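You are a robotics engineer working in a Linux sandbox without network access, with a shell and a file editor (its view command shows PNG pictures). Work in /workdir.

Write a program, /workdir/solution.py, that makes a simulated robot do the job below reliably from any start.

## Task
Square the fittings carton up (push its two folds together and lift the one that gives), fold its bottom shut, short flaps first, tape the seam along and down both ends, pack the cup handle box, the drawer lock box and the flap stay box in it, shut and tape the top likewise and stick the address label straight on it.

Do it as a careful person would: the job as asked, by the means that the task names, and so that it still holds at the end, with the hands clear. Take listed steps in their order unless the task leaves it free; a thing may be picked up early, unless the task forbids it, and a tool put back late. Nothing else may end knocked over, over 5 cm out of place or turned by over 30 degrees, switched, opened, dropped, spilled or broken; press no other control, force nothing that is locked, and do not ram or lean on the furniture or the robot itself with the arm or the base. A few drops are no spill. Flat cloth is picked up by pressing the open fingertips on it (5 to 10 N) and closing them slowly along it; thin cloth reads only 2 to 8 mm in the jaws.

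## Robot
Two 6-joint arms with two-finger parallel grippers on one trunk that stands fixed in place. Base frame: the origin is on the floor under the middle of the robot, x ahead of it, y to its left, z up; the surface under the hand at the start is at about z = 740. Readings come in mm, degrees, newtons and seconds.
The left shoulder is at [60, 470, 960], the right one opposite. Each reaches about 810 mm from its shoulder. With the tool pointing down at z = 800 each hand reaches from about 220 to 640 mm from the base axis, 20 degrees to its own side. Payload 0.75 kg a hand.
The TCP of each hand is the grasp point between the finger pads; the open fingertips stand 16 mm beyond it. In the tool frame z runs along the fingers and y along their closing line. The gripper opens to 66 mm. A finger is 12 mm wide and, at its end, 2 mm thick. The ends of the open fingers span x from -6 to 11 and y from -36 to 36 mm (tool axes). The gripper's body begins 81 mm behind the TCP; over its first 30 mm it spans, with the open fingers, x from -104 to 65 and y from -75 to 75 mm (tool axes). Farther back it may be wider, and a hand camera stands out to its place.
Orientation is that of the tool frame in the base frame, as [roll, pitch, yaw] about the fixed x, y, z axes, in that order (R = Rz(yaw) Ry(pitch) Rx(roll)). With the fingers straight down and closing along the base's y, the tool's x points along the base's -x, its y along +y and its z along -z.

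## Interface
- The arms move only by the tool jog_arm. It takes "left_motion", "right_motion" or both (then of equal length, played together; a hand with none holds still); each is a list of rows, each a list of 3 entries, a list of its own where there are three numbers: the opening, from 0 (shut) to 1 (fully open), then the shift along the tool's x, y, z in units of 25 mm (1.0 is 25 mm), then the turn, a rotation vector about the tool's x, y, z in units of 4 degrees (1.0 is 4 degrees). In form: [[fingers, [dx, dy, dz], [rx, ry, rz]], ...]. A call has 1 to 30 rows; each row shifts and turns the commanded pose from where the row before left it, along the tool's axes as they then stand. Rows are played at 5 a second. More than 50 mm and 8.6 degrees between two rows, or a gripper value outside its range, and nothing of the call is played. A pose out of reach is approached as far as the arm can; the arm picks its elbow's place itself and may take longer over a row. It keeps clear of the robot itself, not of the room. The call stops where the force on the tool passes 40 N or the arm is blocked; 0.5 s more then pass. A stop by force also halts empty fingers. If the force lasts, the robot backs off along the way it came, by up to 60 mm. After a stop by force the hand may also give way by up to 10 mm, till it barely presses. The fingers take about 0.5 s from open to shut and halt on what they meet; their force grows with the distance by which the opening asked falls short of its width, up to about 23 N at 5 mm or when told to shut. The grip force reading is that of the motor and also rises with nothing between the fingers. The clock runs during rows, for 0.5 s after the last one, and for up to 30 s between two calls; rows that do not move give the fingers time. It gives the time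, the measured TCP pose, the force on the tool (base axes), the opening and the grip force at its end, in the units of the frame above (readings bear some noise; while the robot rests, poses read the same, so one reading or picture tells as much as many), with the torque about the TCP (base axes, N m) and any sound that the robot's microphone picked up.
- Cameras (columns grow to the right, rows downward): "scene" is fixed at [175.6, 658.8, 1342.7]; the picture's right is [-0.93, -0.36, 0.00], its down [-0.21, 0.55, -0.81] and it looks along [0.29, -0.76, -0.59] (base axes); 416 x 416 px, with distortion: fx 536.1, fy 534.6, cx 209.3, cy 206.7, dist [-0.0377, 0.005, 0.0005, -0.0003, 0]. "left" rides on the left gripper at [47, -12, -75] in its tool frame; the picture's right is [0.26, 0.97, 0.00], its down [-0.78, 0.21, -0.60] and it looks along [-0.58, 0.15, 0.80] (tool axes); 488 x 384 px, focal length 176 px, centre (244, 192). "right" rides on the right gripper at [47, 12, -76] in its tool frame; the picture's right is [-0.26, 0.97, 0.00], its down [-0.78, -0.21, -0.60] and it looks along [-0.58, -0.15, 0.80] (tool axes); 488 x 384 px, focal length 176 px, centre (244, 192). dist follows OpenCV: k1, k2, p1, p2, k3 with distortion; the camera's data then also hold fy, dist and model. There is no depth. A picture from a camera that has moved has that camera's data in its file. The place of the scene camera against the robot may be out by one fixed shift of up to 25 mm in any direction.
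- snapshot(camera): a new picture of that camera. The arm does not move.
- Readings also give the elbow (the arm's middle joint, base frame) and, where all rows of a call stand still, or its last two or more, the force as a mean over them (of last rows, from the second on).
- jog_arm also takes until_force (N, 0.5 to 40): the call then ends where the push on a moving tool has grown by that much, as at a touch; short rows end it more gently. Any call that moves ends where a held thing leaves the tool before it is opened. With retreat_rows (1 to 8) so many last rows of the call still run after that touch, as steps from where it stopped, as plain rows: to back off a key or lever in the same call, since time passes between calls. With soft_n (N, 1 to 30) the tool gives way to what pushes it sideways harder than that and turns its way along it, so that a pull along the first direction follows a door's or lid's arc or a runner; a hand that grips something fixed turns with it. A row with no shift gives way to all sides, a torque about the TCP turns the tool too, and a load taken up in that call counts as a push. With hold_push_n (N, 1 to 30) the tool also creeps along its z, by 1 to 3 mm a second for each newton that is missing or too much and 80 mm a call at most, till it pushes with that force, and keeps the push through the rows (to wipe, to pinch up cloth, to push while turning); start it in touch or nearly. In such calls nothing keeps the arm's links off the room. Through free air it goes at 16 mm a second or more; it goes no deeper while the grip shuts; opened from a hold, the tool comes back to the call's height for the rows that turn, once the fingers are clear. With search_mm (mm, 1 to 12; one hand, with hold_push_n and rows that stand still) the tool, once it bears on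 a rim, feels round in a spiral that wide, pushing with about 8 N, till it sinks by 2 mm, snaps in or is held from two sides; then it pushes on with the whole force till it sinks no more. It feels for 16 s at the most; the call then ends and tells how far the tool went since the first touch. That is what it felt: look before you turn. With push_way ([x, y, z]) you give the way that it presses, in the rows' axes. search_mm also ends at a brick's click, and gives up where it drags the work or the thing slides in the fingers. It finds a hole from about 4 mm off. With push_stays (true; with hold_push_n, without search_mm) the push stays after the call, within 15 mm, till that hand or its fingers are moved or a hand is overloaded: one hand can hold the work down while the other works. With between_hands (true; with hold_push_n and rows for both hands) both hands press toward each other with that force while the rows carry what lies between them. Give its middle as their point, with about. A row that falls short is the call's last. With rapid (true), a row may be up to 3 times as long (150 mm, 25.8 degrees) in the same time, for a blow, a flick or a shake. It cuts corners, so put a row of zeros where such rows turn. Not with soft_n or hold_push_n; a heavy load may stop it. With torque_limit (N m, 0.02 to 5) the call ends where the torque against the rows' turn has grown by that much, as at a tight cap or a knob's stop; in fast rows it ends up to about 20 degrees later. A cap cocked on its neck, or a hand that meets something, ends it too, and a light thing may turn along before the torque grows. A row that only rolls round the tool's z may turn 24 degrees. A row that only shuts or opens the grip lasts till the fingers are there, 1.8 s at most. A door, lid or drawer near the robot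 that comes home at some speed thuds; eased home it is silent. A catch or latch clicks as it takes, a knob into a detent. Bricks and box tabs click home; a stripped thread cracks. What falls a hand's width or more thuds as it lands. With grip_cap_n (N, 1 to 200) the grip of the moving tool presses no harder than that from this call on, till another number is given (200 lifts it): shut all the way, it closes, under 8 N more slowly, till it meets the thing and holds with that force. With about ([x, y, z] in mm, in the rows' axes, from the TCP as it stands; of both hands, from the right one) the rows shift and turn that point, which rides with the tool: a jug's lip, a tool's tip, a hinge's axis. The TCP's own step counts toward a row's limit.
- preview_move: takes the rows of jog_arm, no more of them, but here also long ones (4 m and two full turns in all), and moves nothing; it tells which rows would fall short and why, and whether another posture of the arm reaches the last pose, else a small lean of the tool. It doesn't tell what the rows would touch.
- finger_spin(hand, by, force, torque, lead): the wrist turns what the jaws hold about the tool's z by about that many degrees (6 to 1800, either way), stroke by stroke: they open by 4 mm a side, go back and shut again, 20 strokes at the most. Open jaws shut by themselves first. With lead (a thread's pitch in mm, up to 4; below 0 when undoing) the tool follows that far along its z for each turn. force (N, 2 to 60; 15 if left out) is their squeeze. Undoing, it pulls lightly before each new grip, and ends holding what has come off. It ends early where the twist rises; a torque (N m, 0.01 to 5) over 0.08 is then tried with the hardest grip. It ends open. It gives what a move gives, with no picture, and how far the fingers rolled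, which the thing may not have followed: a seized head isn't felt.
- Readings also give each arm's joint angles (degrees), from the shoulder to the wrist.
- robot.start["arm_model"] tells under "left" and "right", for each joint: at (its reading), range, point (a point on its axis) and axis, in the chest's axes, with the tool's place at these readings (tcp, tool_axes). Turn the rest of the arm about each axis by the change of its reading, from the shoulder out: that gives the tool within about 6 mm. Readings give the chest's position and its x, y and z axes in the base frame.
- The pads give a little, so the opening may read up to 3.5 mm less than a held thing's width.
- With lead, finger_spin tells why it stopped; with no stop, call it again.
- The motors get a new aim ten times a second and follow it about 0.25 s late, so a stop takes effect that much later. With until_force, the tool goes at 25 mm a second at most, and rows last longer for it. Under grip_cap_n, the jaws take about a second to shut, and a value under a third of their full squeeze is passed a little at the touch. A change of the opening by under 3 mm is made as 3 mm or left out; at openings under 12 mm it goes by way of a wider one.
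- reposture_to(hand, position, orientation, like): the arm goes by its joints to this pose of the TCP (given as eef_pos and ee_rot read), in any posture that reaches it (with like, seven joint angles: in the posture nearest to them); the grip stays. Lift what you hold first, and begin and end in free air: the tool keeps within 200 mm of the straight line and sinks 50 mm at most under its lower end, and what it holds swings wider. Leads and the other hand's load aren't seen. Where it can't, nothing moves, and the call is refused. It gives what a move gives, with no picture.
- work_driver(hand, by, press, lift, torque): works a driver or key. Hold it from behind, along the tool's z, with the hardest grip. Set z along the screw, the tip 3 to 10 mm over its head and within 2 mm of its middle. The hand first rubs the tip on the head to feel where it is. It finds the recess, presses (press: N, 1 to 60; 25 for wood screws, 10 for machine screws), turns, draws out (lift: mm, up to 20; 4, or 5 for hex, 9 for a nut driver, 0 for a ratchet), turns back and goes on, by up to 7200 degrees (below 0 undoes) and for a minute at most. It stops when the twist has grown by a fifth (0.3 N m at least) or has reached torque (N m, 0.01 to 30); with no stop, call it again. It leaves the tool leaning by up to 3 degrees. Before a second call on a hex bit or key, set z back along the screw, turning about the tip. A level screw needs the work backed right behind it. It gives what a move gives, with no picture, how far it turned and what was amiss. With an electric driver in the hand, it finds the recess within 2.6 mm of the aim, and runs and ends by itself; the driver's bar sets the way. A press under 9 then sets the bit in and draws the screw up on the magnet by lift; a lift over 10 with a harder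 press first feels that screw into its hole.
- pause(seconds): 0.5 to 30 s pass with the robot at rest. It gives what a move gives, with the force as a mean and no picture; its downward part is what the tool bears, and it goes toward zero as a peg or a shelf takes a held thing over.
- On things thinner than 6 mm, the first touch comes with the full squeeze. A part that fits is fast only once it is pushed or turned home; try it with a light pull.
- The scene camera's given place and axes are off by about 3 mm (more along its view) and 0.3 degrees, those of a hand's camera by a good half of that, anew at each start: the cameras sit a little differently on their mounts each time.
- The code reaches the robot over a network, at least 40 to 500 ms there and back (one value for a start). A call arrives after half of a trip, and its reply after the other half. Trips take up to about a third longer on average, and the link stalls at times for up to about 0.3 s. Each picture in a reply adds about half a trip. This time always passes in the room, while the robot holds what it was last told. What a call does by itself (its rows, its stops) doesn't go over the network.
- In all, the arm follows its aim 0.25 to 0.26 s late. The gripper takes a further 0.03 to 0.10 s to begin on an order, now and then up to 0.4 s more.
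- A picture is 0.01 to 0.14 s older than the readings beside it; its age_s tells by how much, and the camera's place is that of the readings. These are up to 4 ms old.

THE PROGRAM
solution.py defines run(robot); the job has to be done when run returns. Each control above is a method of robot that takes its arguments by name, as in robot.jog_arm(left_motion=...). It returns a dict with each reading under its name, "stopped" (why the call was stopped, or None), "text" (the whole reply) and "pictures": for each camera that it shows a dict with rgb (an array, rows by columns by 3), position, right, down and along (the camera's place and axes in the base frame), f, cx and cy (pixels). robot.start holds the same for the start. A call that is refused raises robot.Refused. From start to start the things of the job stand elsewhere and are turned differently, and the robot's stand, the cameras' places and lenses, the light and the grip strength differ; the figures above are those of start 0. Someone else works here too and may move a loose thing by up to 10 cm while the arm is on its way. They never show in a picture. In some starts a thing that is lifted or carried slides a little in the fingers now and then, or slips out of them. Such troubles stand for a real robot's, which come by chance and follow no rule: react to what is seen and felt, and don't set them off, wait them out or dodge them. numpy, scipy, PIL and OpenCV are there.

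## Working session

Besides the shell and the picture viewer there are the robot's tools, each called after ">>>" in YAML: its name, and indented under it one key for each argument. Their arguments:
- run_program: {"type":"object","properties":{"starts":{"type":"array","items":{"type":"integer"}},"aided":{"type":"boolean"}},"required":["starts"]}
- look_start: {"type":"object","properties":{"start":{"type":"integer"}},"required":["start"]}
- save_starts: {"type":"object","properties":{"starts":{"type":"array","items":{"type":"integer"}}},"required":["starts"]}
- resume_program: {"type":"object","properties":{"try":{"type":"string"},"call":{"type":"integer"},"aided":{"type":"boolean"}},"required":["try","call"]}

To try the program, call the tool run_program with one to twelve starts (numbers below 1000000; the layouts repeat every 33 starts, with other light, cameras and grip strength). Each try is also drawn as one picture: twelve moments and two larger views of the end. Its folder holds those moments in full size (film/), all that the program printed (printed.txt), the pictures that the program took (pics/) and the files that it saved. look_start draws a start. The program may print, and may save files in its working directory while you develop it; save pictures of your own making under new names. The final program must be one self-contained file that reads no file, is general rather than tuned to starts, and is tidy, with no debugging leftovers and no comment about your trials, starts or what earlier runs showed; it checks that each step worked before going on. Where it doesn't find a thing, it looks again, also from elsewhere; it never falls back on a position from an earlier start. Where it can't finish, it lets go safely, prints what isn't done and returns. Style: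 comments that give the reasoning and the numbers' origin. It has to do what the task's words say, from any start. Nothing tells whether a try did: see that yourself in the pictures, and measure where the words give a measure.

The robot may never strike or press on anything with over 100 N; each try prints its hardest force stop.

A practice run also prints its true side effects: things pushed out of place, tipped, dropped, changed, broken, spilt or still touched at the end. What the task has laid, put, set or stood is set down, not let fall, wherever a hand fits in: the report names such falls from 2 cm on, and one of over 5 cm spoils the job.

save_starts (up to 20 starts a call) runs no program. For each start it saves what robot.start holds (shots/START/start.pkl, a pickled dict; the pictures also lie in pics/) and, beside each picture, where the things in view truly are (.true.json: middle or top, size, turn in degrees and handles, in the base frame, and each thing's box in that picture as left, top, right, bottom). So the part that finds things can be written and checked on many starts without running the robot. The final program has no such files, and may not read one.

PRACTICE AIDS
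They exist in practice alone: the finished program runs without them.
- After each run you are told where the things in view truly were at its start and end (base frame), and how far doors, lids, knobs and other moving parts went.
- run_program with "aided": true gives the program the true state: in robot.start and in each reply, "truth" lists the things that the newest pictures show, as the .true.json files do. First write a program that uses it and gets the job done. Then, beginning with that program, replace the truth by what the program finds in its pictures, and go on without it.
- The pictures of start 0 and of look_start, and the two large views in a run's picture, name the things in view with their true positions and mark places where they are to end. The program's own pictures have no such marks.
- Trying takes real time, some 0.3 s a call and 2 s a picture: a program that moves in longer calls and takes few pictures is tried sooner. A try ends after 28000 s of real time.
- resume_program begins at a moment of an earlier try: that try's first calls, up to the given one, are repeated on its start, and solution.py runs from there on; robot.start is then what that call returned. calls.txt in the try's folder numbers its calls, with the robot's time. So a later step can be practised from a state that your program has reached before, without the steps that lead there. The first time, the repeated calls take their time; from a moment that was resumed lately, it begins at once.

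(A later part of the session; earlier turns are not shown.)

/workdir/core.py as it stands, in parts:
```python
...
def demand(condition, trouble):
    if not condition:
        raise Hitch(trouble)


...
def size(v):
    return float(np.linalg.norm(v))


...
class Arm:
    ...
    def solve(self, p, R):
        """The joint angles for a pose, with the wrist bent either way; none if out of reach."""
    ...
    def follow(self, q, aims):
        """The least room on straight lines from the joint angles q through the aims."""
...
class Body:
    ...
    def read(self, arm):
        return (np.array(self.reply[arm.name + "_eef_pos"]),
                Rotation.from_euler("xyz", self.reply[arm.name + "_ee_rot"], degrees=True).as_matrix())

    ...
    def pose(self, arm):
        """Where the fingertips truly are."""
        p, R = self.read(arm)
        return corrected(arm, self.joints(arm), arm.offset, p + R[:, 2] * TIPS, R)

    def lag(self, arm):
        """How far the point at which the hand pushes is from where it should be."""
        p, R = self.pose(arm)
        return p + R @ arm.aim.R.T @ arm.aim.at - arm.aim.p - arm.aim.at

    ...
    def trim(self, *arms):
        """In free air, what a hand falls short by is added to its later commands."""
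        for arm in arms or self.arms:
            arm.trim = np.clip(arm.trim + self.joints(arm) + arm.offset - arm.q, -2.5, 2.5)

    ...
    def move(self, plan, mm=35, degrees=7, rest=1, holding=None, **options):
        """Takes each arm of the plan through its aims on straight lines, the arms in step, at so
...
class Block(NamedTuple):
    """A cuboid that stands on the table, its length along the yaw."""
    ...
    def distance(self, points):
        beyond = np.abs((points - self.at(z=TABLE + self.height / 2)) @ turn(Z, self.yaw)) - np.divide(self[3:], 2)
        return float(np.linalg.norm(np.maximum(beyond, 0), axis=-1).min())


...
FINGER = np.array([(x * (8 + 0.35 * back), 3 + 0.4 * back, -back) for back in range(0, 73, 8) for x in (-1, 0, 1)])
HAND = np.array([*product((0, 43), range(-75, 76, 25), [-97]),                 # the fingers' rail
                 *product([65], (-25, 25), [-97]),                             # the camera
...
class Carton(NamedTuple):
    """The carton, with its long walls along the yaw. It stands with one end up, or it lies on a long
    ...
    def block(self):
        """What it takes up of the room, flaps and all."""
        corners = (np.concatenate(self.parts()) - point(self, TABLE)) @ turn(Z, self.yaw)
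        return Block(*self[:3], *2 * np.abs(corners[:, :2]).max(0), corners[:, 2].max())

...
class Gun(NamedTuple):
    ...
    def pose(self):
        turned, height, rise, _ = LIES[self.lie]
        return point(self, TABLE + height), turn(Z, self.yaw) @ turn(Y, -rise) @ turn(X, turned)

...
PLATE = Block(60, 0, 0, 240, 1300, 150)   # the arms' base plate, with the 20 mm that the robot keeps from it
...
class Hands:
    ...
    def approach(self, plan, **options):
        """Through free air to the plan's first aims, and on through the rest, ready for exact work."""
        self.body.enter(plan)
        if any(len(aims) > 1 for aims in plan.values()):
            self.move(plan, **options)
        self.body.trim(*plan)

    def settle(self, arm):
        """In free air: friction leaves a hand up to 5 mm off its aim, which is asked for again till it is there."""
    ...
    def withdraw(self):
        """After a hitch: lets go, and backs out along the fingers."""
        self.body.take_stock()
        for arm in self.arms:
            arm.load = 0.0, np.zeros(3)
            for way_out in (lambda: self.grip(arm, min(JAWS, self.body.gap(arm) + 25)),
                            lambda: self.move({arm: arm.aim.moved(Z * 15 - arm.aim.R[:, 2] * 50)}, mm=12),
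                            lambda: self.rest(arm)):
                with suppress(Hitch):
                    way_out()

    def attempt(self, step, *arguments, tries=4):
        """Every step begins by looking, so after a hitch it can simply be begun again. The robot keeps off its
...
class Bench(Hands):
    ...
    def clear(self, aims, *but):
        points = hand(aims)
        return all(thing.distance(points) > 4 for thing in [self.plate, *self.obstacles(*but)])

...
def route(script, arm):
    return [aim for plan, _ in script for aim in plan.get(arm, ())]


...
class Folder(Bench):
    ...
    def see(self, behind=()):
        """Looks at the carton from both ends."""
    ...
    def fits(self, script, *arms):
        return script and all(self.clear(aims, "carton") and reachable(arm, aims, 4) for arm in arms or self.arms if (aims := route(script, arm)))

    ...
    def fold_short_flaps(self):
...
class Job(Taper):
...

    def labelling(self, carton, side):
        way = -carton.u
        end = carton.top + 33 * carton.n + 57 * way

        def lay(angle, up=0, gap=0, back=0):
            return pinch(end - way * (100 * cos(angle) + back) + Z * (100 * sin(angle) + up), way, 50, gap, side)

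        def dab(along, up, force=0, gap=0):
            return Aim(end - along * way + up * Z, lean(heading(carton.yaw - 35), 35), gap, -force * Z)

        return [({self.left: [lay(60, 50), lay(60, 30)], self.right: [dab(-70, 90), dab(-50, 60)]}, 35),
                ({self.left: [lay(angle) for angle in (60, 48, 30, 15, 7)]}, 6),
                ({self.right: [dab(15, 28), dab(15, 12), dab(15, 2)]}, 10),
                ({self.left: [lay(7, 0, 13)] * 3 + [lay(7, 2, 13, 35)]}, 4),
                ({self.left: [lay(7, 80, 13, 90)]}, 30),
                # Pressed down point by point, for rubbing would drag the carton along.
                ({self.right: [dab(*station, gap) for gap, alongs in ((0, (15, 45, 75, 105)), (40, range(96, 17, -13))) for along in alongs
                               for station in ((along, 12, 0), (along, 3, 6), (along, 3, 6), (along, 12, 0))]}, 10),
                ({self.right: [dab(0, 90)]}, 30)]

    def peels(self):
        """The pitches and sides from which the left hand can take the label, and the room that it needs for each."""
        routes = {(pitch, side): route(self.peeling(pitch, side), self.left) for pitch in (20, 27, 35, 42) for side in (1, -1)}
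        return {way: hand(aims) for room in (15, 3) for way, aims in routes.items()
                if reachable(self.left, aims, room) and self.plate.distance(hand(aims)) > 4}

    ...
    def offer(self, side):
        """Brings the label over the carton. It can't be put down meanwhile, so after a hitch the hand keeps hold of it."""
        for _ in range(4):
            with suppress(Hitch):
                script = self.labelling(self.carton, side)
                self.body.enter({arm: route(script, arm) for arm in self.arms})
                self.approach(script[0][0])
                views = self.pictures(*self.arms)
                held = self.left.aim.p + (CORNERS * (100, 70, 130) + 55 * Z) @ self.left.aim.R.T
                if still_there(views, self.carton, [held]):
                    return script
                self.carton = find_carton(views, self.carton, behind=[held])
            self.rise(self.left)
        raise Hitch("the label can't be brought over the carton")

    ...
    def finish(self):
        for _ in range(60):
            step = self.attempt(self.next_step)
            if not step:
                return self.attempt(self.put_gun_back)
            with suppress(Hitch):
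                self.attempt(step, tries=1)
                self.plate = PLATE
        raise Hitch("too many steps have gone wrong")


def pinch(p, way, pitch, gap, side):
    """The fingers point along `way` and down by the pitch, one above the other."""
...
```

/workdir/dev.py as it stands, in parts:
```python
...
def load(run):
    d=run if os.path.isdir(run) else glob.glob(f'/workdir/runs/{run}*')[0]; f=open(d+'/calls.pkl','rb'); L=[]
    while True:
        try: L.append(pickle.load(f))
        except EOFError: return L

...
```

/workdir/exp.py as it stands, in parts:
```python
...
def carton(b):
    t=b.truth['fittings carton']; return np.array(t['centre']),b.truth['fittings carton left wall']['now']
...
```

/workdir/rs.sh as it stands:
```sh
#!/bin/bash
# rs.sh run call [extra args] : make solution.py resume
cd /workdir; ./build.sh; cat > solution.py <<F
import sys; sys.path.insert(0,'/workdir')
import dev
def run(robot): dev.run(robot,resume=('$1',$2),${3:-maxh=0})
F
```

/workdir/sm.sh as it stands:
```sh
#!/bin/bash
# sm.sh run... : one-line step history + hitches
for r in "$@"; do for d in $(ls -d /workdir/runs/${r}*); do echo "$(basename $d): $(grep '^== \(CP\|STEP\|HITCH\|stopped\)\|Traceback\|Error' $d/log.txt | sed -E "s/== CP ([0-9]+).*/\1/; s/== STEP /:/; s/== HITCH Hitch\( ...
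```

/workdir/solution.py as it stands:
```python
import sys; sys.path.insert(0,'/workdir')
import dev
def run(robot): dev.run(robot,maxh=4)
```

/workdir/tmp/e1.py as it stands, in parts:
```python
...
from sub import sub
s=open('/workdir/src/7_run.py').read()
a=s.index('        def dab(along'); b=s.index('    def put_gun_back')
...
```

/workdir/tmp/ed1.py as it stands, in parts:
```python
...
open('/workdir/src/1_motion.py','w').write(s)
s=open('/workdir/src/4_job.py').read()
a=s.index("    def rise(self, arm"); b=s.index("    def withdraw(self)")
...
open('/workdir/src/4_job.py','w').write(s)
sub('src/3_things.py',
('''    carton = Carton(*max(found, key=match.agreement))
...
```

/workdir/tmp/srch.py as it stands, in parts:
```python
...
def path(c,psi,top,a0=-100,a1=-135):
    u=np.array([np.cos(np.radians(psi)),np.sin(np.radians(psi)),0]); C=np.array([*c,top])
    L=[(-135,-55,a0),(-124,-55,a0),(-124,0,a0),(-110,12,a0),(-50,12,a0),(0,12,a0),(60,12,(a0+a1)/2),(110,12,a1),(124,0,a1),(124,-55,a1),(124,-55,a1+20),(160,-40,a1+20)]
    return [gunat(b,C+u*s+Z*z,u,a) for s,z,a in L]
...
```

```bash
cd /workdir; ./tl.sh 101_start163 592 0 75 2>/dev/null | cut -c1-190 || true; cat tl.sh
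```

```text
== CP 592 t1266
#593 r [482 -632 1040] e[2 1 6] F[0 0 -2]
#595 l [274 -45 948] e[0 0 1] F[-1 3 0] | r [444 -214 948] e[-1 -1 -7] F[0 1 0]
 find_carton [359.5 -130 140.3 90 88 90 90 0 1 ] agree 0.98 in[359 -132 748] -40 backT=90 backW=91 frontT=90 leftT=92 ri
 tape_seen [1 1 1] agree 0.98 true [411.0, -653.0, 769.0] 13.0 0
== STEP label
#598 l [274 -45 1010] e[0 -1 0] F[0 0 -2]
#599 r [444 -214 1010] e[0 -1 -7] F[0 1 -2]
#600 l [310 330 1000] e[-1 -1 1] F[2 -1 -1] | r [310 -450 1000] e[-2 -1 -4] F[2 1 0]
#601 l [433 35 959] e[-2 0 2] F[-2 4 -1]
 find_feeder [513.6 58.8 25.3 118 120 75 ] agree 0.72 true [511.0, 59.0, 777.0] -64.0 0
 label_on_feeder 1.0 agree 0.72 true [488.0, 48.0, 815.0] -64.0 0
#603 l [320 9 912] e[-1 -1 2] F[2 -2 0] o30 | r [399 -269 912] e[-3 -2 -7] F[-3 -1 0] o30
#604 l [320 9 782] e[2 -1 2] F[-1 0 1] o30 | r [399 -269 782] e[-7 -2 -6] F[1 -1 1] o30
 still_there 1.0 agree 0.96 [1.8 -0.6 -0.2]
#607 l [326 -13 782] e[-2 3 -1] F[-4 9 3] o30 | r [393 -247 782] e[2 -11 -4] F[2 -4 0] o30
#608 l [333 -52 782] e[7 7 -1] F[-4 11 3] o30 | r [315 -296 782] e[7 -4 1] F[3 -4 -2] o30
#609 l [335 -30 782] e[-1 0 -3] F[3 -4 -2] o30 | r [313 -318 782] e[4 1 2] F[2 0 -2] o30
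#610 l [335 -30 912] e[1 -1 0] F[1 -1 -2] o30 | r [313 -318 912] e[-1 1 4] F[0 0 -2] o30
== CP 610 t1332
#611 l [264 -70 948] e[-2 0 -2] F[2 -4 0] | r [384 -278 948] e[1 0 1] F[-3 -1 0]
 find_carton [327.9 -170.8 118.2 90 88 90 90 0 1 ] agree 0.99 in[328 -173 748] -62 backT=90 backW=91 frontT=90 leftT=92 
== STEP label
#614 l [264 -70 1010] e[0 0 -1] F[1 0 -1]
#615 r [384 -278 1010] e[0 -1 1] F[0 -1 -2]
#616 l [310 330 1000] e[-1 -1 -1] F[2 -1 1] | r [310 -450 1000] e[-1 1 2] F[1 -1 0]
#617 l [433 34 959] e[-5 -2 -2] F[-1 5 -2]
 find_feeder [511.3 58.2 25.7 118 120 75 ] agree 0.69 true [511.0, 59.0, 777.0] -64.0 0
 label_on_feeder 1.0 agree 0.69 true [488.0, 48.0, 815.0] -64.0 0
#619 l [343 -28 912] e[0 -1 2] F[-2 1 1] o30 | r [313 -314 912] e[2 0 3] F[-1 0 1] o30
#620 l [343 -28 782] e[1 1 -2] F[0 0 2] o30 | r [313 -314 782] e[2 0 3] F[1 0 1] o30
 still_there 1.0 agree 0.96 [1.8 -2.4 0.3]
#623 l [341 -49 782] e[5 4 2] F[-3 12 6] o30 | r [315 -292 782] e[7 -7 -1] F[-4 -9 4] o30
#624 l [325 -60 782] e[15 8 0] F[5 1 0] o30 | r [307 -304 782] e[3 -2 -2] F[2 -1 -2] o30
#625 l [327 -38 782] e[-1 -1 1] F[3 -4 -3] o30 | r [305 -326 782] e[1 2 -1] F[2 1 -2] o30
#626 l [327 -38 912] e[-1 -1 4] F[0 0 -3] o30 | r [305 -326 912] e[1 0 0] F[0 1 -2] o30
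== CP 626 t1392
#627 l [256 -78 948] e[-4 -1 5] F[-1 2 0] | r [376 -286 948] e[0 0 -1] F[-3 -1 0]
 find_carton [318 -178 117.2 90 88 90 90 0 1 ] agree 0.98 in[318 -180 748] -62 backT=90 backW=91 frontT=90 leftT=92 righ
== STEP label
#630 l [256 -78 1010] e[-2 1 1] F[1 -2 -2]
#631 r [376 -286 1010] e[0 1 -1] F[0 0 -1]
#632 l [310 330 1000] e[-2 -1 0] F[2 -1 1] | r [310 -450 1000] e[-2 3 -2] F[1 -1 -1]
#633 l [431 32 959] e[-2 -3 4] F[-3 4 -1]
 find_feeder [512.8 58.9 25.5 118 120 75 ] agree 0.69 true [511.0, 59.0, 777.0] -64.0 0
 label_on_feeder 1.0 agree 0.69 true [488.0, 48.0, 815.0] -64.0 0
#635 l [384 -3 885] e[-3 -2 -1] F[-2 4 0] o26
#636 l [415 12 825] e[-6 -12 24] F[-8 11 21] o26
 STOP stopped in row 4 (left hand): the force on the tool passed its limit at 45 N (the readings are from after the 
#637 l [413 -4 849] e[0 0 0] F[1 0 4] o26
== HITCH Hitch('stopped in row 4 (left hand): the force on the tool passed its limit at 45 N (the readings are from afte
#638 l [413 -4 849] e[0 0 -1] F[-5 6 15] o51
#639 l [375 -19 892] e[5 8 -19] F[0 0 -2] o51
#640 l [375 -19 1010] e[6 1 -18] F[-2 6 -1] o51
#641 l [310 330 1000] e[-3 3 -13] F[1 -1 1]
#642 r [308 -447 998] e[-1 2 0] F[1 0 -1]
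#643 r [309 -447 1063] e[0 3 2] F[-1 0 -2]
#644 r [310 -450 1000] e[-2 3 3] F[1 0 1]
== CP 644 t1431
== STEP label
#645 l [310 330 1010] e[-2 3 -13] F[1 0 -2]
#646 r [310 -450 1010] e[0 2 3] F[-2 -1 -2]
#647 l [310 330 1000] e[-2 4 -12] F[1 -1 2] | r [310 -450 1000] e[-1 2 3] F[0 -1 2]
#648 l [432 33 959] e[3 6 -19] F[-3 5 -1]
 find_feeder [513 58.8 25.2 118 120 75 ] agree 0.70 true [511.0, 59.0, 777.0] -64.0 0
 label_on_feeder 1.0 agree 0.70 true [488.0, 48.0, 815.0] -64.0 0
#650 l [384 -2 885] e[4 8 -21] F[0 -1 0] o26
#651 l [415 13 825] e[4 9 -17] F[-4 4 5] o26
#652 l [451 29 814] e[-1 2 -7] F[0 -1 0] o26
#653 l [451 29 814] e[3 2 8] F[-5 3 12] o2
#654 l [424 17 820] e[16 11 7] F[2 4 5] o0
#655 l [375 -6 945] e[0 1 -4] F[1 -2 -2] o0
#656 l [351 -169 983] e[2 2 -4] F[-3 5 -2] o0 | r [405 -276 936] e[1 2 1] F[-3 -1 0] o0
#657 l [351 -169 963] e[2 2 -9] F[3 -7 1] o0 | r [396 -258 906] e[1 1 4] F[0 -1 2] o0
 still_there 0.0 agree 0.98 [8.8 -5.8 -3 ]
#!/bin/bash
# tl.sh run cp [skip] [count]: log from a checkpoint on, terse
d=$(ls -d /workdir/runs/${1}* | sort | tail -1); n=$(grep -n "== CP $2 " $d/log.txt | head -1 | cut -d: -f1)
tail -n +$((n+${3:-0})) $d/log.txt | sed 's/  */ /g; s/\[ /[/g; s/\. / /g; s/\.\]/]/g; s/ o66//g; s/ t[0-9]* / /' | sed -E "s/ (back|front|left|right)B=(90|89)//g; s/ (left|right)W=[0-9]+//g" | awk '/^ heard/{sub(/^ heard /,""); gsub(/, /,""); h=" <"$0">"; next} {print substr($0,1,'${W:-120}') h; h=""}' | head -${4:-40}
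```

```bash
cd /workdir; cat tmp/sub.py; cat > tmp/t24.py <<'E'
import sys; sys.path.insert(0,'/workdir')
import pickle, numpy as np, core
from core import *
job=pickle.load(open('runs/101_start163/cp/626.pkl','rb'))
c=Carton(318,-178,117.2,90,88,90,90,0,1); job.feeder=Block(512.8,58.9,25.5,118,120,75)
for way,sw in job.peels().items(): print(way, c.block().distance(sw), bool(job.fits(job.labelling(c,way[1]))))
core.HAND=np.vstack([core.HAND,[*product((0,43),range(-75,76,25),[-127])]])
for way,sw in job.peels().items(): print(way, c.block().distance(sw))
c2=Carton(326.8,-183.6,114,90,88,90,90,0,1)
for side in (1,-1):
    s=job.labelling(c2,side)
    for arm in job.arms:
        aims=route(s,arm); print(side,arm.name,[round(arm.follow(q,aims[1:]),1) for q in arm.solve(*aims[0][:2])], job.clear(aims,'carton'))
E
python3 tmp/t24.py; ls runs/101_start163/film | head -20
```

```text
def sub(f,*pairs):
    f=f if f[0]=='/' else '/workdir/'+f; s=open(f).read()
    for a,b in pairs:
        assert s.count(a)==1,(f,a,s.count(a)); s=s.replace(a,b)
    open(f,'w').write(s)
(27, 1) 3.560754437643368 True
(27, -1) 0.0 True
(35, 1) 9.969521623387479 True
(35, -1) 0.0 True
(42, 1) 11.160690049885034 True
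(42, -1) 0.0 True
(27, 1) 3.560754437643368
(27, -1) 0.0
(35, 1) 9.969521623387479
(35, -1) 0.0
(42, 1) 11.160690049885034
(42, -1) 0.0
1 left [] True
1 right [np.float64(17.8), np.float64(17.8)] True
-1 left [] True
-1 right [np.float64(17.8), np.float64(17.8)] True
00_0s.png
01_65s.png
02_117s.png
03_166s.png
04_240s.png
05_376s.png
06_515s.png
07_794s.png
08_929s.png
09_1087s.png
10_1340s.png
11_1506s.png
```

```bash
cd /workdir; cat > tmp/t25.py <<'E'
import sys; sys.path.insert(0,'/workdir')
import pickle, numpy as np, core, dev
from core import *
job=pickle.load(open('runs/101_start163/cp/626.pkl','rb'))
L=dev.load('101_start163')
c=Carton(318,-180,118,90,88,90,90,0,1)
for n,name,k,r in L:
    if n in (635,636,637):
        job.body.reply=r; p,R=job.body.pose(job.left); print(n,p,r['left_wrist_force'],r['left_torque'], r['left_elbow'])
        for a in np.linspace(-1,1,7):
            e=c.top+111.5*c.u+a*76.5*c.n; print('   edge',e,(e-p)@R)
E
python3 tmp/t25.py
```

```text
635 [381.   -5.  884.1] [-2.3, 4.1, 0.1] [-0.08, 0.01, -0.04] [151.0, 210.8, 1095.0]
   edge [ 198.1 -117.5  846.5] [ -23.9 -177.5 -124.4]
   edge [ 220.6 -105.5  846.5] [ -22.6 -159.5 -106.4]
   edge [243.1 -93.5 846.5] [ -21.4 -141.5  -88.4]
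   edge [265.7 -81.6 846.5] [ -20.1 -123.5  -70.3]
   edge [288.2 -69.6 846.5] [ -18.9 -105.5  -52.3]
   edge [310.7 -57.6 846.5] [-17.6 -87.5 -34.3]
   edge [333.2 -45.6 846.5] [-16.4 -69.5 -16.3]
636 [409.    0.1 848.9] [-8.1, 11.3, 21.4] [-1.06, 2.03, -1.08] [156.0, 201.9, 1070.9]
   edge [ 198.1 -117.5  846.5] [ -24.3 -138.8 -196.1]
   edge [ 220.6 -105.5  846.5] [ -22.3 -124.3 -175.2]
   edge [243.1 -93.5 846.5] [ -20.2 -109.8 -154.3]
   edge [265.7 -81.6 846.5] [ -18.1  -95.4 -133.4]
   edge [288.2 -69.6 846.5] [ -16.1  -80.9 -112.5]
   edge [310.7 -57.6 846.5] [-14.  -66.4 -91.6]
   edge [333.2 -45.6 846.5] [-11.9 -52.  -70.7]
637 [412.9  -3.7 848.5] [0.7, 0.0, 4.1] [-0.31, 0.56, -0.3] [157.0, 202.1, 1071.1]
   edge [ 198.1 -117.5  846.5] [ -21.4 -140.7 -197.1]
   edge [ 220.6 -105.5  846.5] [ -19.1 -126.1 -176.3]
   edge [243.1 -93.5 846.5] [ -16.8 -111.5 -155.5]
   edge [265.7 -81.6 846.5] [ -14.5  -96.9 -134.7]
   edge [288.2 -69.6 846.5] [ -12.2  -82.3 -113.9]
   edge [310.7 -57.6 846.5] [ -9.9 -67.8 -93.1]
   edge [333.2 -45.6 846.5] [ -7.6 -53.2 -72.3]
```

```bash
cd /workdir; python3 - <<'E'
from tmp.sub import sub
sub('src/3_things.py',("*product((0, 43), range(-75, 76, 25), [-97]),                 # the fingers' rail","*product((-15, 14, 43), range(-75, 76, 25), (-97, -120)),     # the fingers' rail"))
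sub('src/4_job.py',("""            self.move(plan, **options)
        self.body.trim(*plan)
""","""            self.move(plan, **options)
        demand(max(size(self.body.lag(arm)) for arm in plan) < 22, "something is in the hand's way")
        self.body.trim(*plan)
"""),("""            arm.load = 0.0, np.zeros(3)
            for way_out""","""            arm.load, arm.trim = (0.0, np.zeros(3)), np.zeros(6)
            for way_out"""))
sub('src/7_run.py',("""    def labelling(self, carton, side):
        way = -carton.u
        end = carton.top + 33 * carton.n + 57 * way
""","""    def labelling(self, carton, side, off_middle=0):
        way = -carton.u
        end = carton.top + 33 * carton.n + (57 - off_middle) * way
"""),("""                script = self.labelling(self.carton, side)
                self.body.enter""","""                scripts = [self.labelling(self.carton, side, off_middle) for off_middle in (0, 15, 30, 45)]
                script = next(filter(self.fits, scripts), scripts[0])
                self.body.enter"""),
("""            with suppress(Hitch):
                self.attempt(step, tries=1)
                self.plate = PLATE
""","""            try:
                self.attempt(step, tries=1)
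                self.plate = PLATE
            except Hitch:
                self.guesses = self.guesses or (self.carton,)
"""))
E
cat > tmp/t26.py <<'E'
import re,glob,numpy as np
# lag sizes of free moves that precede a picture or so: all lines with small force
v=[]
for f in glob.glob('/workdir/runs/09[6-9]*/log.txt')+glob.glob('/workdir/runs/101*/log.txt'):
    L=open(f).read().split('\n')
    for l in L:
        for m in re.finditer(r'([lr]) \[([^\]]*)\] e\[([^\]]*)\] F\[([^\]]*)\]',l):
            e=np.array(m[3].split(),float); F=np.array(m[4].split(),float)
            if np.linalg.norm(e)>16 and np.linalg.norm(F)<8: v.append((np.linalg.norm(e).round(),f.split('/')[3],l[:100]))
print(len(v)); 
for x in sorted(v)[-25:]: print(x)
E
python3 tmp/t26.py; cat > tmp/x2.py <<'E'
import core
def go(job):
    job.see(); job.guesses=(job.carton,); job.see()
    job.fold_short_flaps(); job.finish()
E
./rs.sh 101_start170 239 "maxh=2,stop=('roll',),then=__import__('tmp.x2').x2.go"
```

```text
63
(np.float64(21.0), '099_start163', '#416 t874 l [ 227  167 1010] e[  3   6 -20] F[1 0 0] o66')
(np.float64(21.0), '099_start163', '#419 t881 l [225 156 870] e[ -2  10 -18] F[-1  2  1] o0')
(np.float64(21.0), '101_start163', '#639 t1419 l [375 -19 892] e[  5   8 -19] F[ 0  0 -2] o51')
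(np.float64(21.0), '101_start163', '#654 t1452 l [424  17 820] e[16 11  7] F[2 4 5] o0')
(np.float64(22.0), '096_start155', '#167 t301 l [307 -57 857] e[-11 -15  12] F[ 1 -3 -2] o66')
(np.float64(22.0), '096_start157', '#212 t409 r [ 146   69 1034] e[ 15 -16  -2] F[ 0 -1 -2] o23')
(np.float64(22.0), '099_start163', '#414 t870 l [227 167 931] e[ -1  10 -20] F[-1  2  0] o66')
(np.float64(22.0), '099_start163', '#420 t882 l [225 156 805] e[ -5  14 -16] F[0 2 2] o0')
(np.float64(23.0), '096_start157', '#595 t1228 r [146  59 957] e[ 15 -17  -3] F[-1  0 -3] o23')
(np.float64(23.0), '096_start159', '#252 t423 r [ 644 -416  803] e[ -8  -2 -22] F[5 1 0] o66')
(np.float64(23.0), '099_start163', '#412 t868 l [227 167 931] e[ -1  11 -20] F[-1  1 -1] o66')
(np.float64(23.0), '101_start163', '#650 t1442 l [384  -2 885] e[  4   8 -21] F[ 0 -1  0] o26')
(np.float64(24.0), '099_start163', '#400 t843 l [248 137 890] e[ -3  11 -21] F[ 0  0 -2] o25')
(np.float64(24.0), '099_start163', '#401 t845 l [ 248  137 1010] e[  2   5 -23] F[ 0 -1 -2] o25')
(np.float64(25.0), '096_start157', '#315 t669 r [ 150   49 1032] e[ 15 -19  -6] F[ 0 -2 -3] o23')
(np.float64(25.0), '101_start170', '#746 t1324 r [ 270 -120  962] e[-22  11   1] F[-7 -1  3] o9')
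(np.float64(26.0), '101_start170', '#637 t1123 r [ 262 -127  962] e[-24   9  -2] F[-6  0  3] o8')
(np.float64(27.0), '096_start155', '#334 t636 l [ 329  -49 1010] e[-23  -6  13] F[ 1  0 -2] o66')
(np.float64(27.0), '098_start157', '#203 t382 r [ 463 -193 1128] e[  8 -22 -13] F[ 5 -1 -2] o22')
(np.float64(28.0), '096_start155', '#333 t634 l [329 -49 847] e[-18 -15  16] F[ 2 -3 -2] o66')
(np.float64(30.0), '096_start155', '#340 t654 l [ 332  -90 1000] e[-24  -7  17] F[-2  5 -1] o66 | r [ 332 -329 1000] e[-12  13  -2] F[-1')
(np.float64(30.0), '096_start155', '#346 t666 l [334 -44 923] e[-21 -13  17] F[0 0 2] o66')
(np.float64(30.0), '099_start163', '#410 t862 l [312 -26 980] e[  2   5 -30] F[-3  6 -2] o66')
(np.float64(32.0), '096_start155', '#347 t667 l [335 -59 843] e[-18 -18  20] F[-1  2  2] o66 | r [ 342 -329  843] e[-3  2 -5] F[-2  0  2')
(np.float64(32.0), '099_start163', '#408 t859 l [312 -26 944] e[  1   7 -31] F[-3  6 -2] o66')
```

>>> resume_program:
  try: "101_start170"
  call: 239
  aided: true

```text
start 170: the program ran to its end; ended at 789 s after 173 calls; force stops 0; side effects: none; picture: runs/102_start170/film.png
truly, at the start (base frame, mm): fittings carton middle [405.0, -193.0, 742.0], turned -90.0 degrees; cup handle box middle [394.0, 197.0, 761.0], turned 21.0 degrees; fittings carton inside top [360.0, -193.0, 818.0], turned -90.0 degrees; drawer lock box middle [341.0, -8.0, 760.0], turned 105.0 degrees; flap stay box middle [228.0, 40.0, 757.0], turned -82.0 degrees; address label middle [450.0, 22.0, 815.0], turned -95.0 degrees; label feeder middle [476.0, 20.0, 777.0], turned -95.0 degrees; fittings carton left bottom flap middle [320.0, -157.0, 748.0], turned to 0.0 degrees (shut 90.0, open 0.0); fittings carton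 left wall middle [405.0, -158.0, 748.0], turned to 2.0 degrees (shut 90.0, open 0.0); fittings carton front bottom flap middle [316.0, -192.0, 742.0], turned to 0.0 degrees (shut 90.0, open 0.0); fittings carton back bottom flap middle [315.0, -342.0, 751.0], turned to 0.0 degrees (shut 90.0, open 0.0); fittings carton back wall middle [404.0, -343.0, 751.0], turned to 178.0 degrees (shut 90.0, open 0.0); fittings carton left top flap middle [490.0, -158.0, 748.0], turned to 0.0 degrees (shut 90.0, open 0.0); fittings carton front top flap middle [494.0, -193.0, 742.0], turned to 0.0 degrees (shut 90.0, open 0.0); fittings carton back top flap middle [493.0, -343.0, 751.0], turned to 0.0 degrees (shut 90.0, open 0.0); leaflet middle [689.0, -205.0, 873.0], turned -91.0 degrees
truly, at the end (base frame, mm): fittings carton middle [309.0, -194.0, 866.0], turned -38.0 degrees; cup handle box middle [263.0, 231.0, 761.0], turned 91.0 degrees; fittings carton inside top [356.0, -133.0, 911.0], turned -38.0 degrees; drawer lock box middle [429.0, 218.0, 760.0], turned 90.0 degrees; flap stay box middle [348.0, 232.0, 762.0], turned -90.0 degrees; address label middle [450.0, 22.0, 815.0], turned -95.0 degrees; fittings carton right bottom flap middle [416.0, -178.0, 913.0], turned to 90.8 degrees (shut 90.0, open 0.0); fittings carton left bottom flap middle [299.0, -90.0, 913.0], turned to 90.3 degrees (shut 90.0, open 0.0); fittings carton right wall middle [446.0, -202.0, 866.0], turned to 88.4 degrees (shut 90.0, open 0.0); fittings carton front bottom flap middle [332.0, -164.0, 917.0], turned to 90.2 degrees (shut 90.0, open 0.0); fittings carton left wall middle [269.0, -66.0, 866.0], turned to 88.4 degrees (shut 90.0, open 0.0); fittings carton back bottom flap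 middle [383.0, -105.0, 917.0], turned to 90.3 degrees (shut 90.0, open 0.0); fittings carton back wall middle [406.0, -75.0, 866.0], turned to 91.6 degrees (shut 90.0, open 0.0); fittings carton right top flap middle [446.0, -203.0, 782.0], turned to -0.7 degrees (shut 90.0, open 0.0); fittings carton left top flap middle [269.0, -66.0, 782.0], turned to 0.0 degrees (shut 90.0, open 0.0); fittings carton front top flap middle [310.0, -193.0, 778.0], turned to 2.0 degrees (shut 90.0, open 0.0)
truly, parts that move: fittings carton left bottom flap turns from 90 (shut) to 0 (open) degrees: 0 at the start, 0 to 158.8 on the way, 90.3 at the end; fittings carton left wall turns from 90 (shut) to 0 (open) degrees: 2 at the start, 2 to 135 on the way, 88.4 at the end; fittings carton front bottom flap turns from 90 (shut) to 0 (open) degrees: 0 at the start, -1.6 to 90.4 on the way, 90.2 at the end; fittings carton back bottom flap turns from 90 (shut) to 0 (open) degrees: 0 at the start, -1.6 to 90.4 on the way, 90.3 at the end; fittings carton back wall turns from 90 (shut) to 0 (open) degrees: 178 at the start, 45 to 178 on the way, 91.6 at the end; fittings carton left top flap turns from 90 (shut) to 0 (open) degrees: 0 at the start, 0 to 0 on the way, 0 at the end; fittings carton front top flap turns from 90 (shut) to 0 (open) degrees: 0 at the start, 0 to 6.3 on the way, 2 at the end; fittings carton back top flap turns from 90 (shut) to 0 (open) degrees: 0 at the start, -2.5 to 1.6 on the way, 1.5 at the end
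```

```bash
cd /workdir; ./sm.sh 102; grep "find_carton\|tape_seen" runs/102*/log.txt | cut -c1-200; head -40 runs/102*/log.txt | cut -c1-130 | tail -32
```

```text
102_start170: 255:long 267:long 284:tape 341:tape 407:roll == stopped 
   find_carton [291.2 -70.7  98.  103.9   0.    0.    0.    0.    0. ] agree 0.97 in[298 -54 911] -81 backT=1 backW=103 leftW=77 rightT=-1 rightW=77
   find_carton [291.1 -71.   97.9 103.9   0.    0.    0.    0.    0. ] agree 0.97 in[298 -54 911] -81 backW=103 frontT=1 leftW=77 rightT=-1 rightW=77
   find_carton [291.  -71.7  97.1  90.6  88.    0.    0.    0.    0. ] agree 0.97 in[299 -70 911] -82 backB=-1 backW=90 frontB=-1 frontT=1 leftB=90 leftW=90 rightB=91 rightT=-1 rightW=90
   find_carton [ 354.1 -133.5  140.1   93.2   88.     0.     0.     0.     0. ] agree 0.96 in[ 361 -130  911] -39 backB=-1 backW=93 frontB=-1 frontT=1 leftB=90 leftW=87 rightB=91 rightT=-1 rightW=87
   find_carton [ 348.9 -136.2  141.6   92.7   88.    48.7   52.7    0.     0. ] agree 0.98 in[ 357 -133  911] -38 backB=47 backT=-1 backW=91 frontB=47 frontT=2 leftB=90 leftW=89 rightB=91 rightT=-1 ri
   find_carton [ 349.4 -135.6  141.6   92.7   88.    90.    90.     0.     0. ] agree 0.98 in[ 357 -133  911] -38 backB=90 backW=92 frontB=90 frontT=1 leftB=90 leftW=88 rightB=91 rightT=-1 rightW=88
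   tape_seen [1. 0. 1.] agree 0.98 true [436.0, -629.0, 769.0] 17.0 0
   find_carton [ 348.  -136.4  141.9   92.7   88.    90.    90.     0.     0. ] agree 0.98 in[ 356 -133  911] -38 backB=90 backW=92 frontB=90 frontT=2 leftB=90 leftW=88 rightB=91 rightT=-1 rightW=88
   tape_seen [1. 1. 1.] agree 0.98 true [430.0, -639.0, 769.0] 16.0 0
#251 t463 l [277  28 914] e[ 1 -2  5] F[0 2 5] o57 | r [ 305 -170  914] e[-2  2  3] F[-2  0  8] o56
#252 t465 l [277  27 880] e[ 1 -1  4] F[ 1 -2  4] o56 | r [ 305 -169  880] e[1 1 2] F[0 0 4] o56
   STOP stopped in row 6 (left hand): the held thing left the tool; the commanded pose is now the measured one
#254 t468 l [277  34 880] e[-1 -1  5] F[ 2 -5 -2] o15 | r [ 306 -176  880] e[0 0 1] F[3 3 0] o15
#255 t472 l [ 274   54 1013] e[0 2 9] F[ 1 -3  1] o55 | r [ 309 -196 1013] e[-1 -2  2] F[3 2 2] o56
== CP 255  t472
#256 t476 l [ 275   48 1096] e[-2  3  7] F[ 0  0 -1] o66 | r [ 308 -189 1096] e[-4 -2  1] F[-2  0 -2] o66
   find_carton [291.  -71.7  97.1  90.6  88.    0.    0.    0.    0. ] agree 0.97 in[299 -70 911] -82 backB=-1 backW=90 frontB=-1 
== STEP fold_long_flaps
#259 t480 l [ 310  330 1000] e[-2 -2  5] F[ 0 -1  1] o66
#260 t482 r [ 215  -81 1037] e[ 0 -3  2] F[-1 -3 -2] o40
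#261 t484 r [ 215  -81 1007] e[ 0 -3  3] F[0 1 2] o40
   still_there 1.0 agree 0.98 [1.5 1.3 0.7]
#263 t485 r [215 -81 962] e[-1  2 -1] F[1 0 1] o40
#264 t487 r [215 -81 962] e[ 0  1 -1] F[0 1 3] o2
#265 t490 r [ 306 -191  962] e[-1  1  0] F[ 2  2 -1] o2
#266 t492 r [ 306 -191  962] e[-1  0  0] F[ 1  2 -1] o32
#267 t494 r [ 306 -191 1032] e[-1 -1  3] F[ 1  0 -2] o32
== CP 267  t494
#268 t497 l [ 270  -47 1096] e[ 1  4 11] F[-1  3 -1] o66 | r [ 415 -236 1096] e[ 0 -1  0] F[-4 -1 -3] o66
   find_carton [ 354.1 -133.5  140.1   93.2   88.     0.     0.     0.     0. ] agree 0.96 in[ 361 -130  911] -39 backB=-1 backW=9
== STEP fold_long_flaps
#271 t500 l [ 423  -51 1042] e[3 5 9] F[-5  4 -2] o0 | r [ 285 -216 1042] e[-1 -1  1] F[3 2 1] o0
#272 t501 l [423 -51 978] e[5 2 6] F[ 0 -1  1] o0 | r [ 285 -216  978] e[-1 -1  1] F[-1  0  2] o0
   still_there 1.0 agree 0.99 [ 1.1 -2.  -1.4]
#275 t504 l [406 -71 980] e[-3  0 -1] F[-2  3 -1] o0 | r [ 302 -196  980] e[1 0 0] F[-3 -2  0] o0
#276 t505 l [399 -80 979] e[-6 -1  1] F[2 5 0] o0 | r [ 309 -187  979] e[2 0 0] F[-5 -4  0] o0
#277 t506 l [394 -86 977] e[-1  2  1] F[0 8 1] o0 | r [ 314 -181  977] e[ 2  0 -1] F[-6 -5  2] o0
#278 t507 l [388 -92 973] e[4 5 0] F[1 8 2] o0 | r [ 320 -175  973] e[ 3  1 -1] F[-6 -5  2] o0
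#279 t509 l [ 382 -100  967] e[5 4 0] F[3 6 4] o0 | r [ 326 -167  967] e[ 2  1 -2] F[-5 -6  3] o0
#280 t510 l [ 377 -106  959] e[3 3 3] F[5 2 6] o0 | r [ 331 -161  959] e[ 2  0 -2] F[-3 -4  4] o0
#281 t512 l [ 372 -112  948] e[-5  1 -4] F[3 0 7] o0 | r [ 336 -155  948] e[ 2  0 -3] F[-3 -3  6] o0
```

```bash
cd /workdir; cat > tmp/t27.py <<'E'
import sys; sys.path.insert(0,'/workdir')
import pickle,glob,numpy as np,core
T=[];N=[]
for f in glob.glob('runs/09[6-9]*/cp/*.pkl')+glob.glob('runs/101*/cp/*.pkl'):
    j=pickle.load(open(f,'rb'))
    for a in j.arms: T.append(a.trim); N.append((f,a.name))
T=np.array(T); np.set_printoptions(precision=2,suppress=True)
print(len(T)); 
for q in (50,90,97,99,100): print(q,np.percentile(abs(T),q,axis=0))
for i in np.argsort(-abs(T[:,:3]).max(1))[:14]: print(N[i],T[i])
E
python3 tmp/t27.py; W=140 ./tl.sh 102 284 0 62 | tail -42
```

```text
1006
50 [0.12 0.43 0.37 0.23 0.23 0.22]
90 [0.31 0.91 0.87 0.8  0.54 0.76]
97 [0.46 1.31 1.12 1.43 0.75 1.21]
99 [1.57 1.49 1.37 1.62 1.06 1.53]
100 [2.5  2.39 1.95 2.42 2.15 2.5 ]
('runs/096_start155/cp/354.pkl', 'left') [ 2.5   0.5  -1.95  0.45  0.61  0.14]
('runs/096_start155/cp/369.pkl', 'left') [ 2.5   0.5  -1.95  0.45  0.61  0.14]
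('runs/099_start163/cp/405.pkl', 'left') [ 0.05 -2.39 -0.71  0.97  0.09 -2.5 ]
('runs/096_start155/cp/399.pkl', 'left') [ 2.05 -0.39  0.04 -0.25 -1.05  0.86]
('runs/096_start155/cp/405.pkl', 'left') [ 2.05 -0.39  0.04 -0.25 -1.05  0.86]
('runs/096_start155/cp/605.pkl', 'left') [ 2.04 -1.34  1.79 -0.23 -1.98  0.59]
('runs/096_start155/cp/442.pkl', 'left') [ 2.03  0.3  -0.58 -0.11 -1.23  0.28]
('runs/096_start155/cp/436.pkl', 'left') [ 2.03  0.3  -0.58 -0.11 -1.23  0.28]
('runs/096_start155/cp/473.pkl', 'left') [ 2.03 -0.03  0.48 -0.08 -1.37  0.53]
('runs/096_start155/cp/479.pkl', 'left') [ 2.03 -0.03  0.48 -0.08 -1.37  0.53]
('runs/096_start155/cp/568.pkl', 'left') [ 1.94 -0.03 -0.3  -1.2  -1.23  1.43]
('runs/101_start163/cp/644.pkl', 'left') [ 0.91 -1.87 -0.49 -0.37  0.44 -2.27]
('runs/096_start155/cp/297.pkl', 'right') [ 0.27  1.74  0.01 -0.38  0.39  0.19]
('runs/099_start163/cp/587.pkl', 'left') [-0.18  1.53  1.72 -0.3  -1.05  0.08]
#306 r [496 -224 1056] e[1 0 4] F[-4 -1 -6] o22
#307 r [496 -224 1056] e[1 0 4] F[-3 -1 -6] o22
#308 l [286 -86 930] e[-3 4 -5] F[-2 4 16] o64
#309 r [482 -213 1056] e[-8 7 -3] F[7 -1 -2] o23
#310 r [474 -207 1056] e[-3 0 -4] F[8 -1 -4] o24
#311 r [472 -205 1056] e[-2 -2 -4] F[9 -1 -4] o24
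#312 r [472 -205 1106] e[-9 2 -3] F[3 -3 -6] o24 <rip>
#313 r [468 -198 1106] e[-4 -3 -3] F[6 -3 -5] o24
#314 r [467 -197 1106] e[-2 -2 -2] F[8 -2 -3] o24
#315 r [451 -185 1126] e[0 -4 -1] F[4 1 5] o22 <snaprip>
#316 r [406 -149 1126] e[-1 -4 -2] F[2 1 5] o22 <rip>
#317 r [406 -148 1124] e[0 -2 0] F[1 1 7] o22
#318 l [365 -83 945] e[3 2 -2] F[-2 3 0] o0
#319 l [365 -83 924] e[0 1 2] F[2 -1 21] o0 <rip>
#320 r [325 -84 1127] e[1 -4 0] F[-1 -2 2] o22 <rip>
#321 r [279 -49 1127] e[7 -6 0] F[0 -2 6] o22 <rip>
#323 r [145 56 1048] e[-4 2 -3] F[0 1 -3] o22
#324 r [149 53 1048] e[8 -8 -3] F[-2 6 -4] o23
#325 r [158 45 1048] e[3 -6 -2] F[-4 10 -4] o23
#326 r [163 42 1048] e[0 -3 -5] F[-5 8 -4] o24 <rip>
#327 r [165 40 1048] e[-1 -3 -4] F[-4 9 -4] o24
#328 r [165 40 1033] e[1 -3 -2] F[-3 3 -3] o24
#329 r [167 39 1033] e[0 -3 -3] F[-3 7 -2] o24
#330 r [168 38 1033] e[-1 -2 -3] F[-4 8 -4] o24
#331 r [168 38 1016] e[0 -3 -2] F[-4 4 -3] o24
#332 r [170 37 1016] e[-2 -3 -3] F[-4 4 -2] o25
#333 r [244 -21 1071] e[-2 2 0] F[-5 7 -3] o25 <snap>
#334 r [522 -244 1164] e[-1 -4 -2] F[-3 -1 -6] o23
#335 l [364 -21 1010] e[-1 3 -1] F[3 -4 -1] o0
 find_grasp [23 0 -18.1] [-0 -17.7 0 ] agree 0.90 handle [507 -264 1180] true [516.0, -264.0, 1198.0] 131.0 91
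#338 r [487 -621 973] e[-2 -2 1] F[-3 2 -4] o22
#339 r [447 -632 751] e[1 4 -3] F[-3 1 2] o22
#340 r [447 -632 751] e[2 2 -2] F[-1 1 1]
#341 r [481 -623 861] e[1 0 0] F[0 1 -2]
== CP 341 t640
#342 r [481 -623 1040] e[0 -1 0] F[1 1 -2]
#344 l [264 -52 1022] e[-2 2 0] F[0 3 -2] | r [433 -221 1022] e[0 0 -12] F[6 2 0]
 find_carton [349.4 -135.6 141.6 92.7 88 90 90 0 0 ] agree 0.98 in[357 -133 911] -38 backW=92 frontT=1 rightB=91 rightT=-1
 tape_seen [1 0 1] agree 0.98 true [436.0, -629.0, 769.0] 17.0 0
== STEP tape
#347 l [310 330 1000] e[-4 2 -1] F[2 -1 1] | r [310 -450 1000] e[-1 0 -5] F[3 1 1]
#348 r [511 -614 1000] e[-2 -1 -8] F[-4 1 -2]
```

```bash
cd /workdir; ls runs/102*/my | sed -n 1,40p | tr '\n' ' '; cat tmp/tp3.py; cat tmp/rl.py; python3 tmp/tp3.py 101 102
```

```text
241_left.png 242_right.png 244_left.png 245_right.png 248_left.png 249_right.png 257_left.png 258_right.png 262_right.png 269_left.png 270_right.png 273_left.png 274_right.png 286_left.png 287_right.png 290_right.png 304_right.png 305_left.png 336_right.png 345_left.png 346_right.png 349_right.png 353_right.png 361_right.png 375_right.png 376_left.png 402_right.png 411_left.png 412_right.png ov_242_find_carton.jpg ov_245_find_carton.jpg ov_249_still_there.jpg ov_258_find_carton.jpg ov_262_still_there.jpg ov_270_find_carton.jpg ov_274_still_there.jpg ov_287_find_carton.jpg ov_290_find_gun.jpg ov_305_grasp.jpg ov_305_still_there.jpg import sys,re; sys.path.insert(0,'/workdir/tmp')
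from off import *
# tp3.py run... : both legs and the seam after each tape step, one strip a line (each half from the camera on its side)
ims=[]
for r in sys.argv[1:]:
  for d in sorted(glob.glob(f'/workdir/runs/{r}*')):
    run=d.split('/')[-1]; st=re.findall(r'== CP (\d+) .*\n((?:(?!==).*\n)*)(?:== STEP (\w+))?',open(d+'/log.txt').read())
    for cp,txt,step in st:
        if 'tape_seen' not in txt: continue
        cp=int(cp); job,V=views(run,cp); vs=[V[n] for n in sorted(V) if n>cp][:2]; c=find_carton(vs,*job.guesses); parts=[]
        for side in (-1,1):
            v=max(vs,key=lambda v:(v.p-c.top)@c.u*side); s=np.arange(0,215,1.)+(side<0)*-215; b=np.arange(-40,40,1.)
            along=np.clip(s,-113,113); down=np.abs(s-along); g=c.top+along[None,:,None]*c.u-down[None,:,None]*Z+b[:,None,None]*c.n
            im=cv2.remap(v.rgb,v.pixels(g).astype(np.float32),None,cv2.INTER_CUBIC).astype(np.float32)
            w=(down>0); im[:,w]*=min(2.2,im[:,~w].mean()/max(np.percentile(im[:,w].mean(2),70),20)); parts.append(np.clip(im,0,255).astype(np.uint8))
        im=np.hstack(parts); im[::6,[102,328]]=255; im[:4,[52,378]]=255; im[:, :2]=255; im[-1]=0
        cv2.putText(im,f'{run[:3]}{run[-3:]} {cp} {np.round(tape_seen(vs,c),1)}',(110,11),0,.4,(255,255,255),1); ims.append(im)
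mont(ims,'a',3)
import sys,re; sys.path.insert(0,'/workdir/tmp')
from off import *
# rl.py run... : true roller place (along, below top) and gun angle, per call, for each tape step; from the station given on
def track(d,frm=-60):
    log=open(d+'/log.txt').read(); L=dev.load(d)
    for m in re.finditer(r'== CP (\d+) .*\n(?:(?!==).*\n)*== STEP tape\n((?:(?!== CP).*\n)*)',log):
        cp=int(m.group(1)); ns=[int(x) for x in re.findall(r'^#(\d+) ',m.group(2),re.M)]
        if not ns or 'rip' not in m.group(2): continue
        out=[]; C=None; on=False; gf=0
        for n,name,k,r in L:
            T={t['name']:t for t in r.get('truth') or []}
            for key in T:
                if key=='fittings carton inside' or key=='fittings carton' and not C: pass
            if 'fittings carton' in T: C=(np.array(T['fittings carton']['centre']),T['fittings carton']['yaw'],54)
            elif 'fittings carton inside' in T: t=T['fittings carton inside']; C=(np.array(t['top']),t['yaw'],8 if t['top'][2]>800 else 98)
            if not cp<n<=ns[-1] or name!='jog_arm' or 'red tape gun' not in T or 'right_motion' not in k: continue
            g=T['red tape gun']; u=heading(140+wrap(C[1]-140,180)); h=np.array(g['handles'][0]); dd=np.array(g['centre'])-h
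            if h[2]<880: continue
            a=np.degrees(np.arctan2(dd[2],dd@u))+11; a=wrap(a+120)-120
            ru=(h-C[0])@u+236*cos(a)-32.5*sin(a); rz=h[2]+236*sin(a)+32.5*cos(a)-C[0][2]-C[2]
            if ru>frm and not on and rz<40: on=True
            if on:
                out.append(f"{ru:.0f},{rz:.0f},{-a:.0f}"+'r'*r.get('heard','').count('rip')+'S'*('snap' in r.get('heard',''))); gf=max(gf,r['right_gripper_force'])
                if ru<-100 and len(out)>3 and rz>30: break
        print(d.split('/')[-1][:3]+d[-3:],cp,f'g{gf:.0f}',' '.join(out))
for r in sys.argv[2:]:
    for d in sorted(glob.glob(f'/workdir/runs/{r}*')): track(d,float(sys.argv[1]))
```

View /workdir/tmp/a.png

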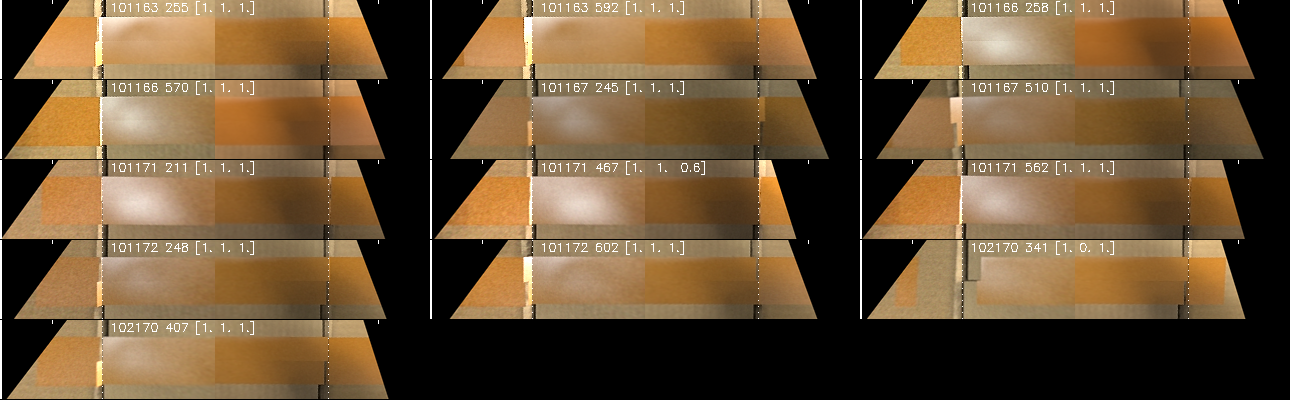

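```bash
cd /workdir; python3 tmp/rl.py -150 102 101_start171 | cut -c1-520
```

```text
102170 284 g22 -132,-62,89 -133,-50,89 -133,-50,89 -127,-62,94 -128,-63,96 -126,-62,96 -128,-12,97r -128,-11,98 -129,-11,99 -78,10,89rS -18,10,89r -16,11,89 52,11,99r 103,10,100r 136,2,147 138,-7,146 124,-17,144 125,-23,141 127,-26,140r 126,-27,140 126,-40,139 126,-43,139 127,-45,138 128,-62,138 128,-63,138 147,-46,104S -148,48,84
102170 341 g22 -128,-62,89 -138,-54,89 -138,-53,89 -126,-65,94 -126,-65,95 -127,-14,96r -128,-14,96 -88,9,90r -84,10,89 -17,10,88r 54,10,99r 105,9,100r 134,-9,147 134,-10,147 124,-20,143 125,-26,141r 126,-29,141 124,-39,141 125,-61,140r 125,-64,140 141,-48,107S -155,47,85
101171 157 g34 -131,-60,89 -138,-51,90 -137,-51,89 -124,-59,91 -123,-60,93 -124,-61,94 -123,-61,94 -123,-10,95r -123,-9,95 -89,11,90r -87,11,90 -23,10,90r 47,10,100rr 103,10,101r 137,-0,148 136,-6,148 127,-13,147 126,-14,146r 127,-16,145 126,-26,145r 127,-47,145r 128,-53,144 136,-46,110S -162,52,87
101171 407 g34 -130,-62,89 -138,-54,90 -139,-54,90 -122,-59,91r -124,-59,93 -124,-60,94 -123,-60,95 -125,-60,96 -124,-10,96rS -84,10,89r -87,9,90 -18,9,89rr 51,9,100r 106,9,100r 137,4,148 138,-4,147 126,-11,147r 125,-12,146 126,-15,145 125,-27,145r 127,-29,144 127,-46,144r 137,-43,110S -159,55,87
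101171 467 g34 -130,-61,88 -137,-52,89 -140,-52,90 -124,-60,92r -123,-61,93 -124,-62,95 -124,-62,95 -123,-62,96 -125,-12,96rS -87,10,90r -87,9,90 -21,10,90r 49,9,100rr 104,9,101r 138,2,148 137,-6,148 126,-12,147r 125,-13,146 127,-16,145 127,-30,144r 125,-32,145 126,-48,144r 135,-44,111S -160,53,87
```

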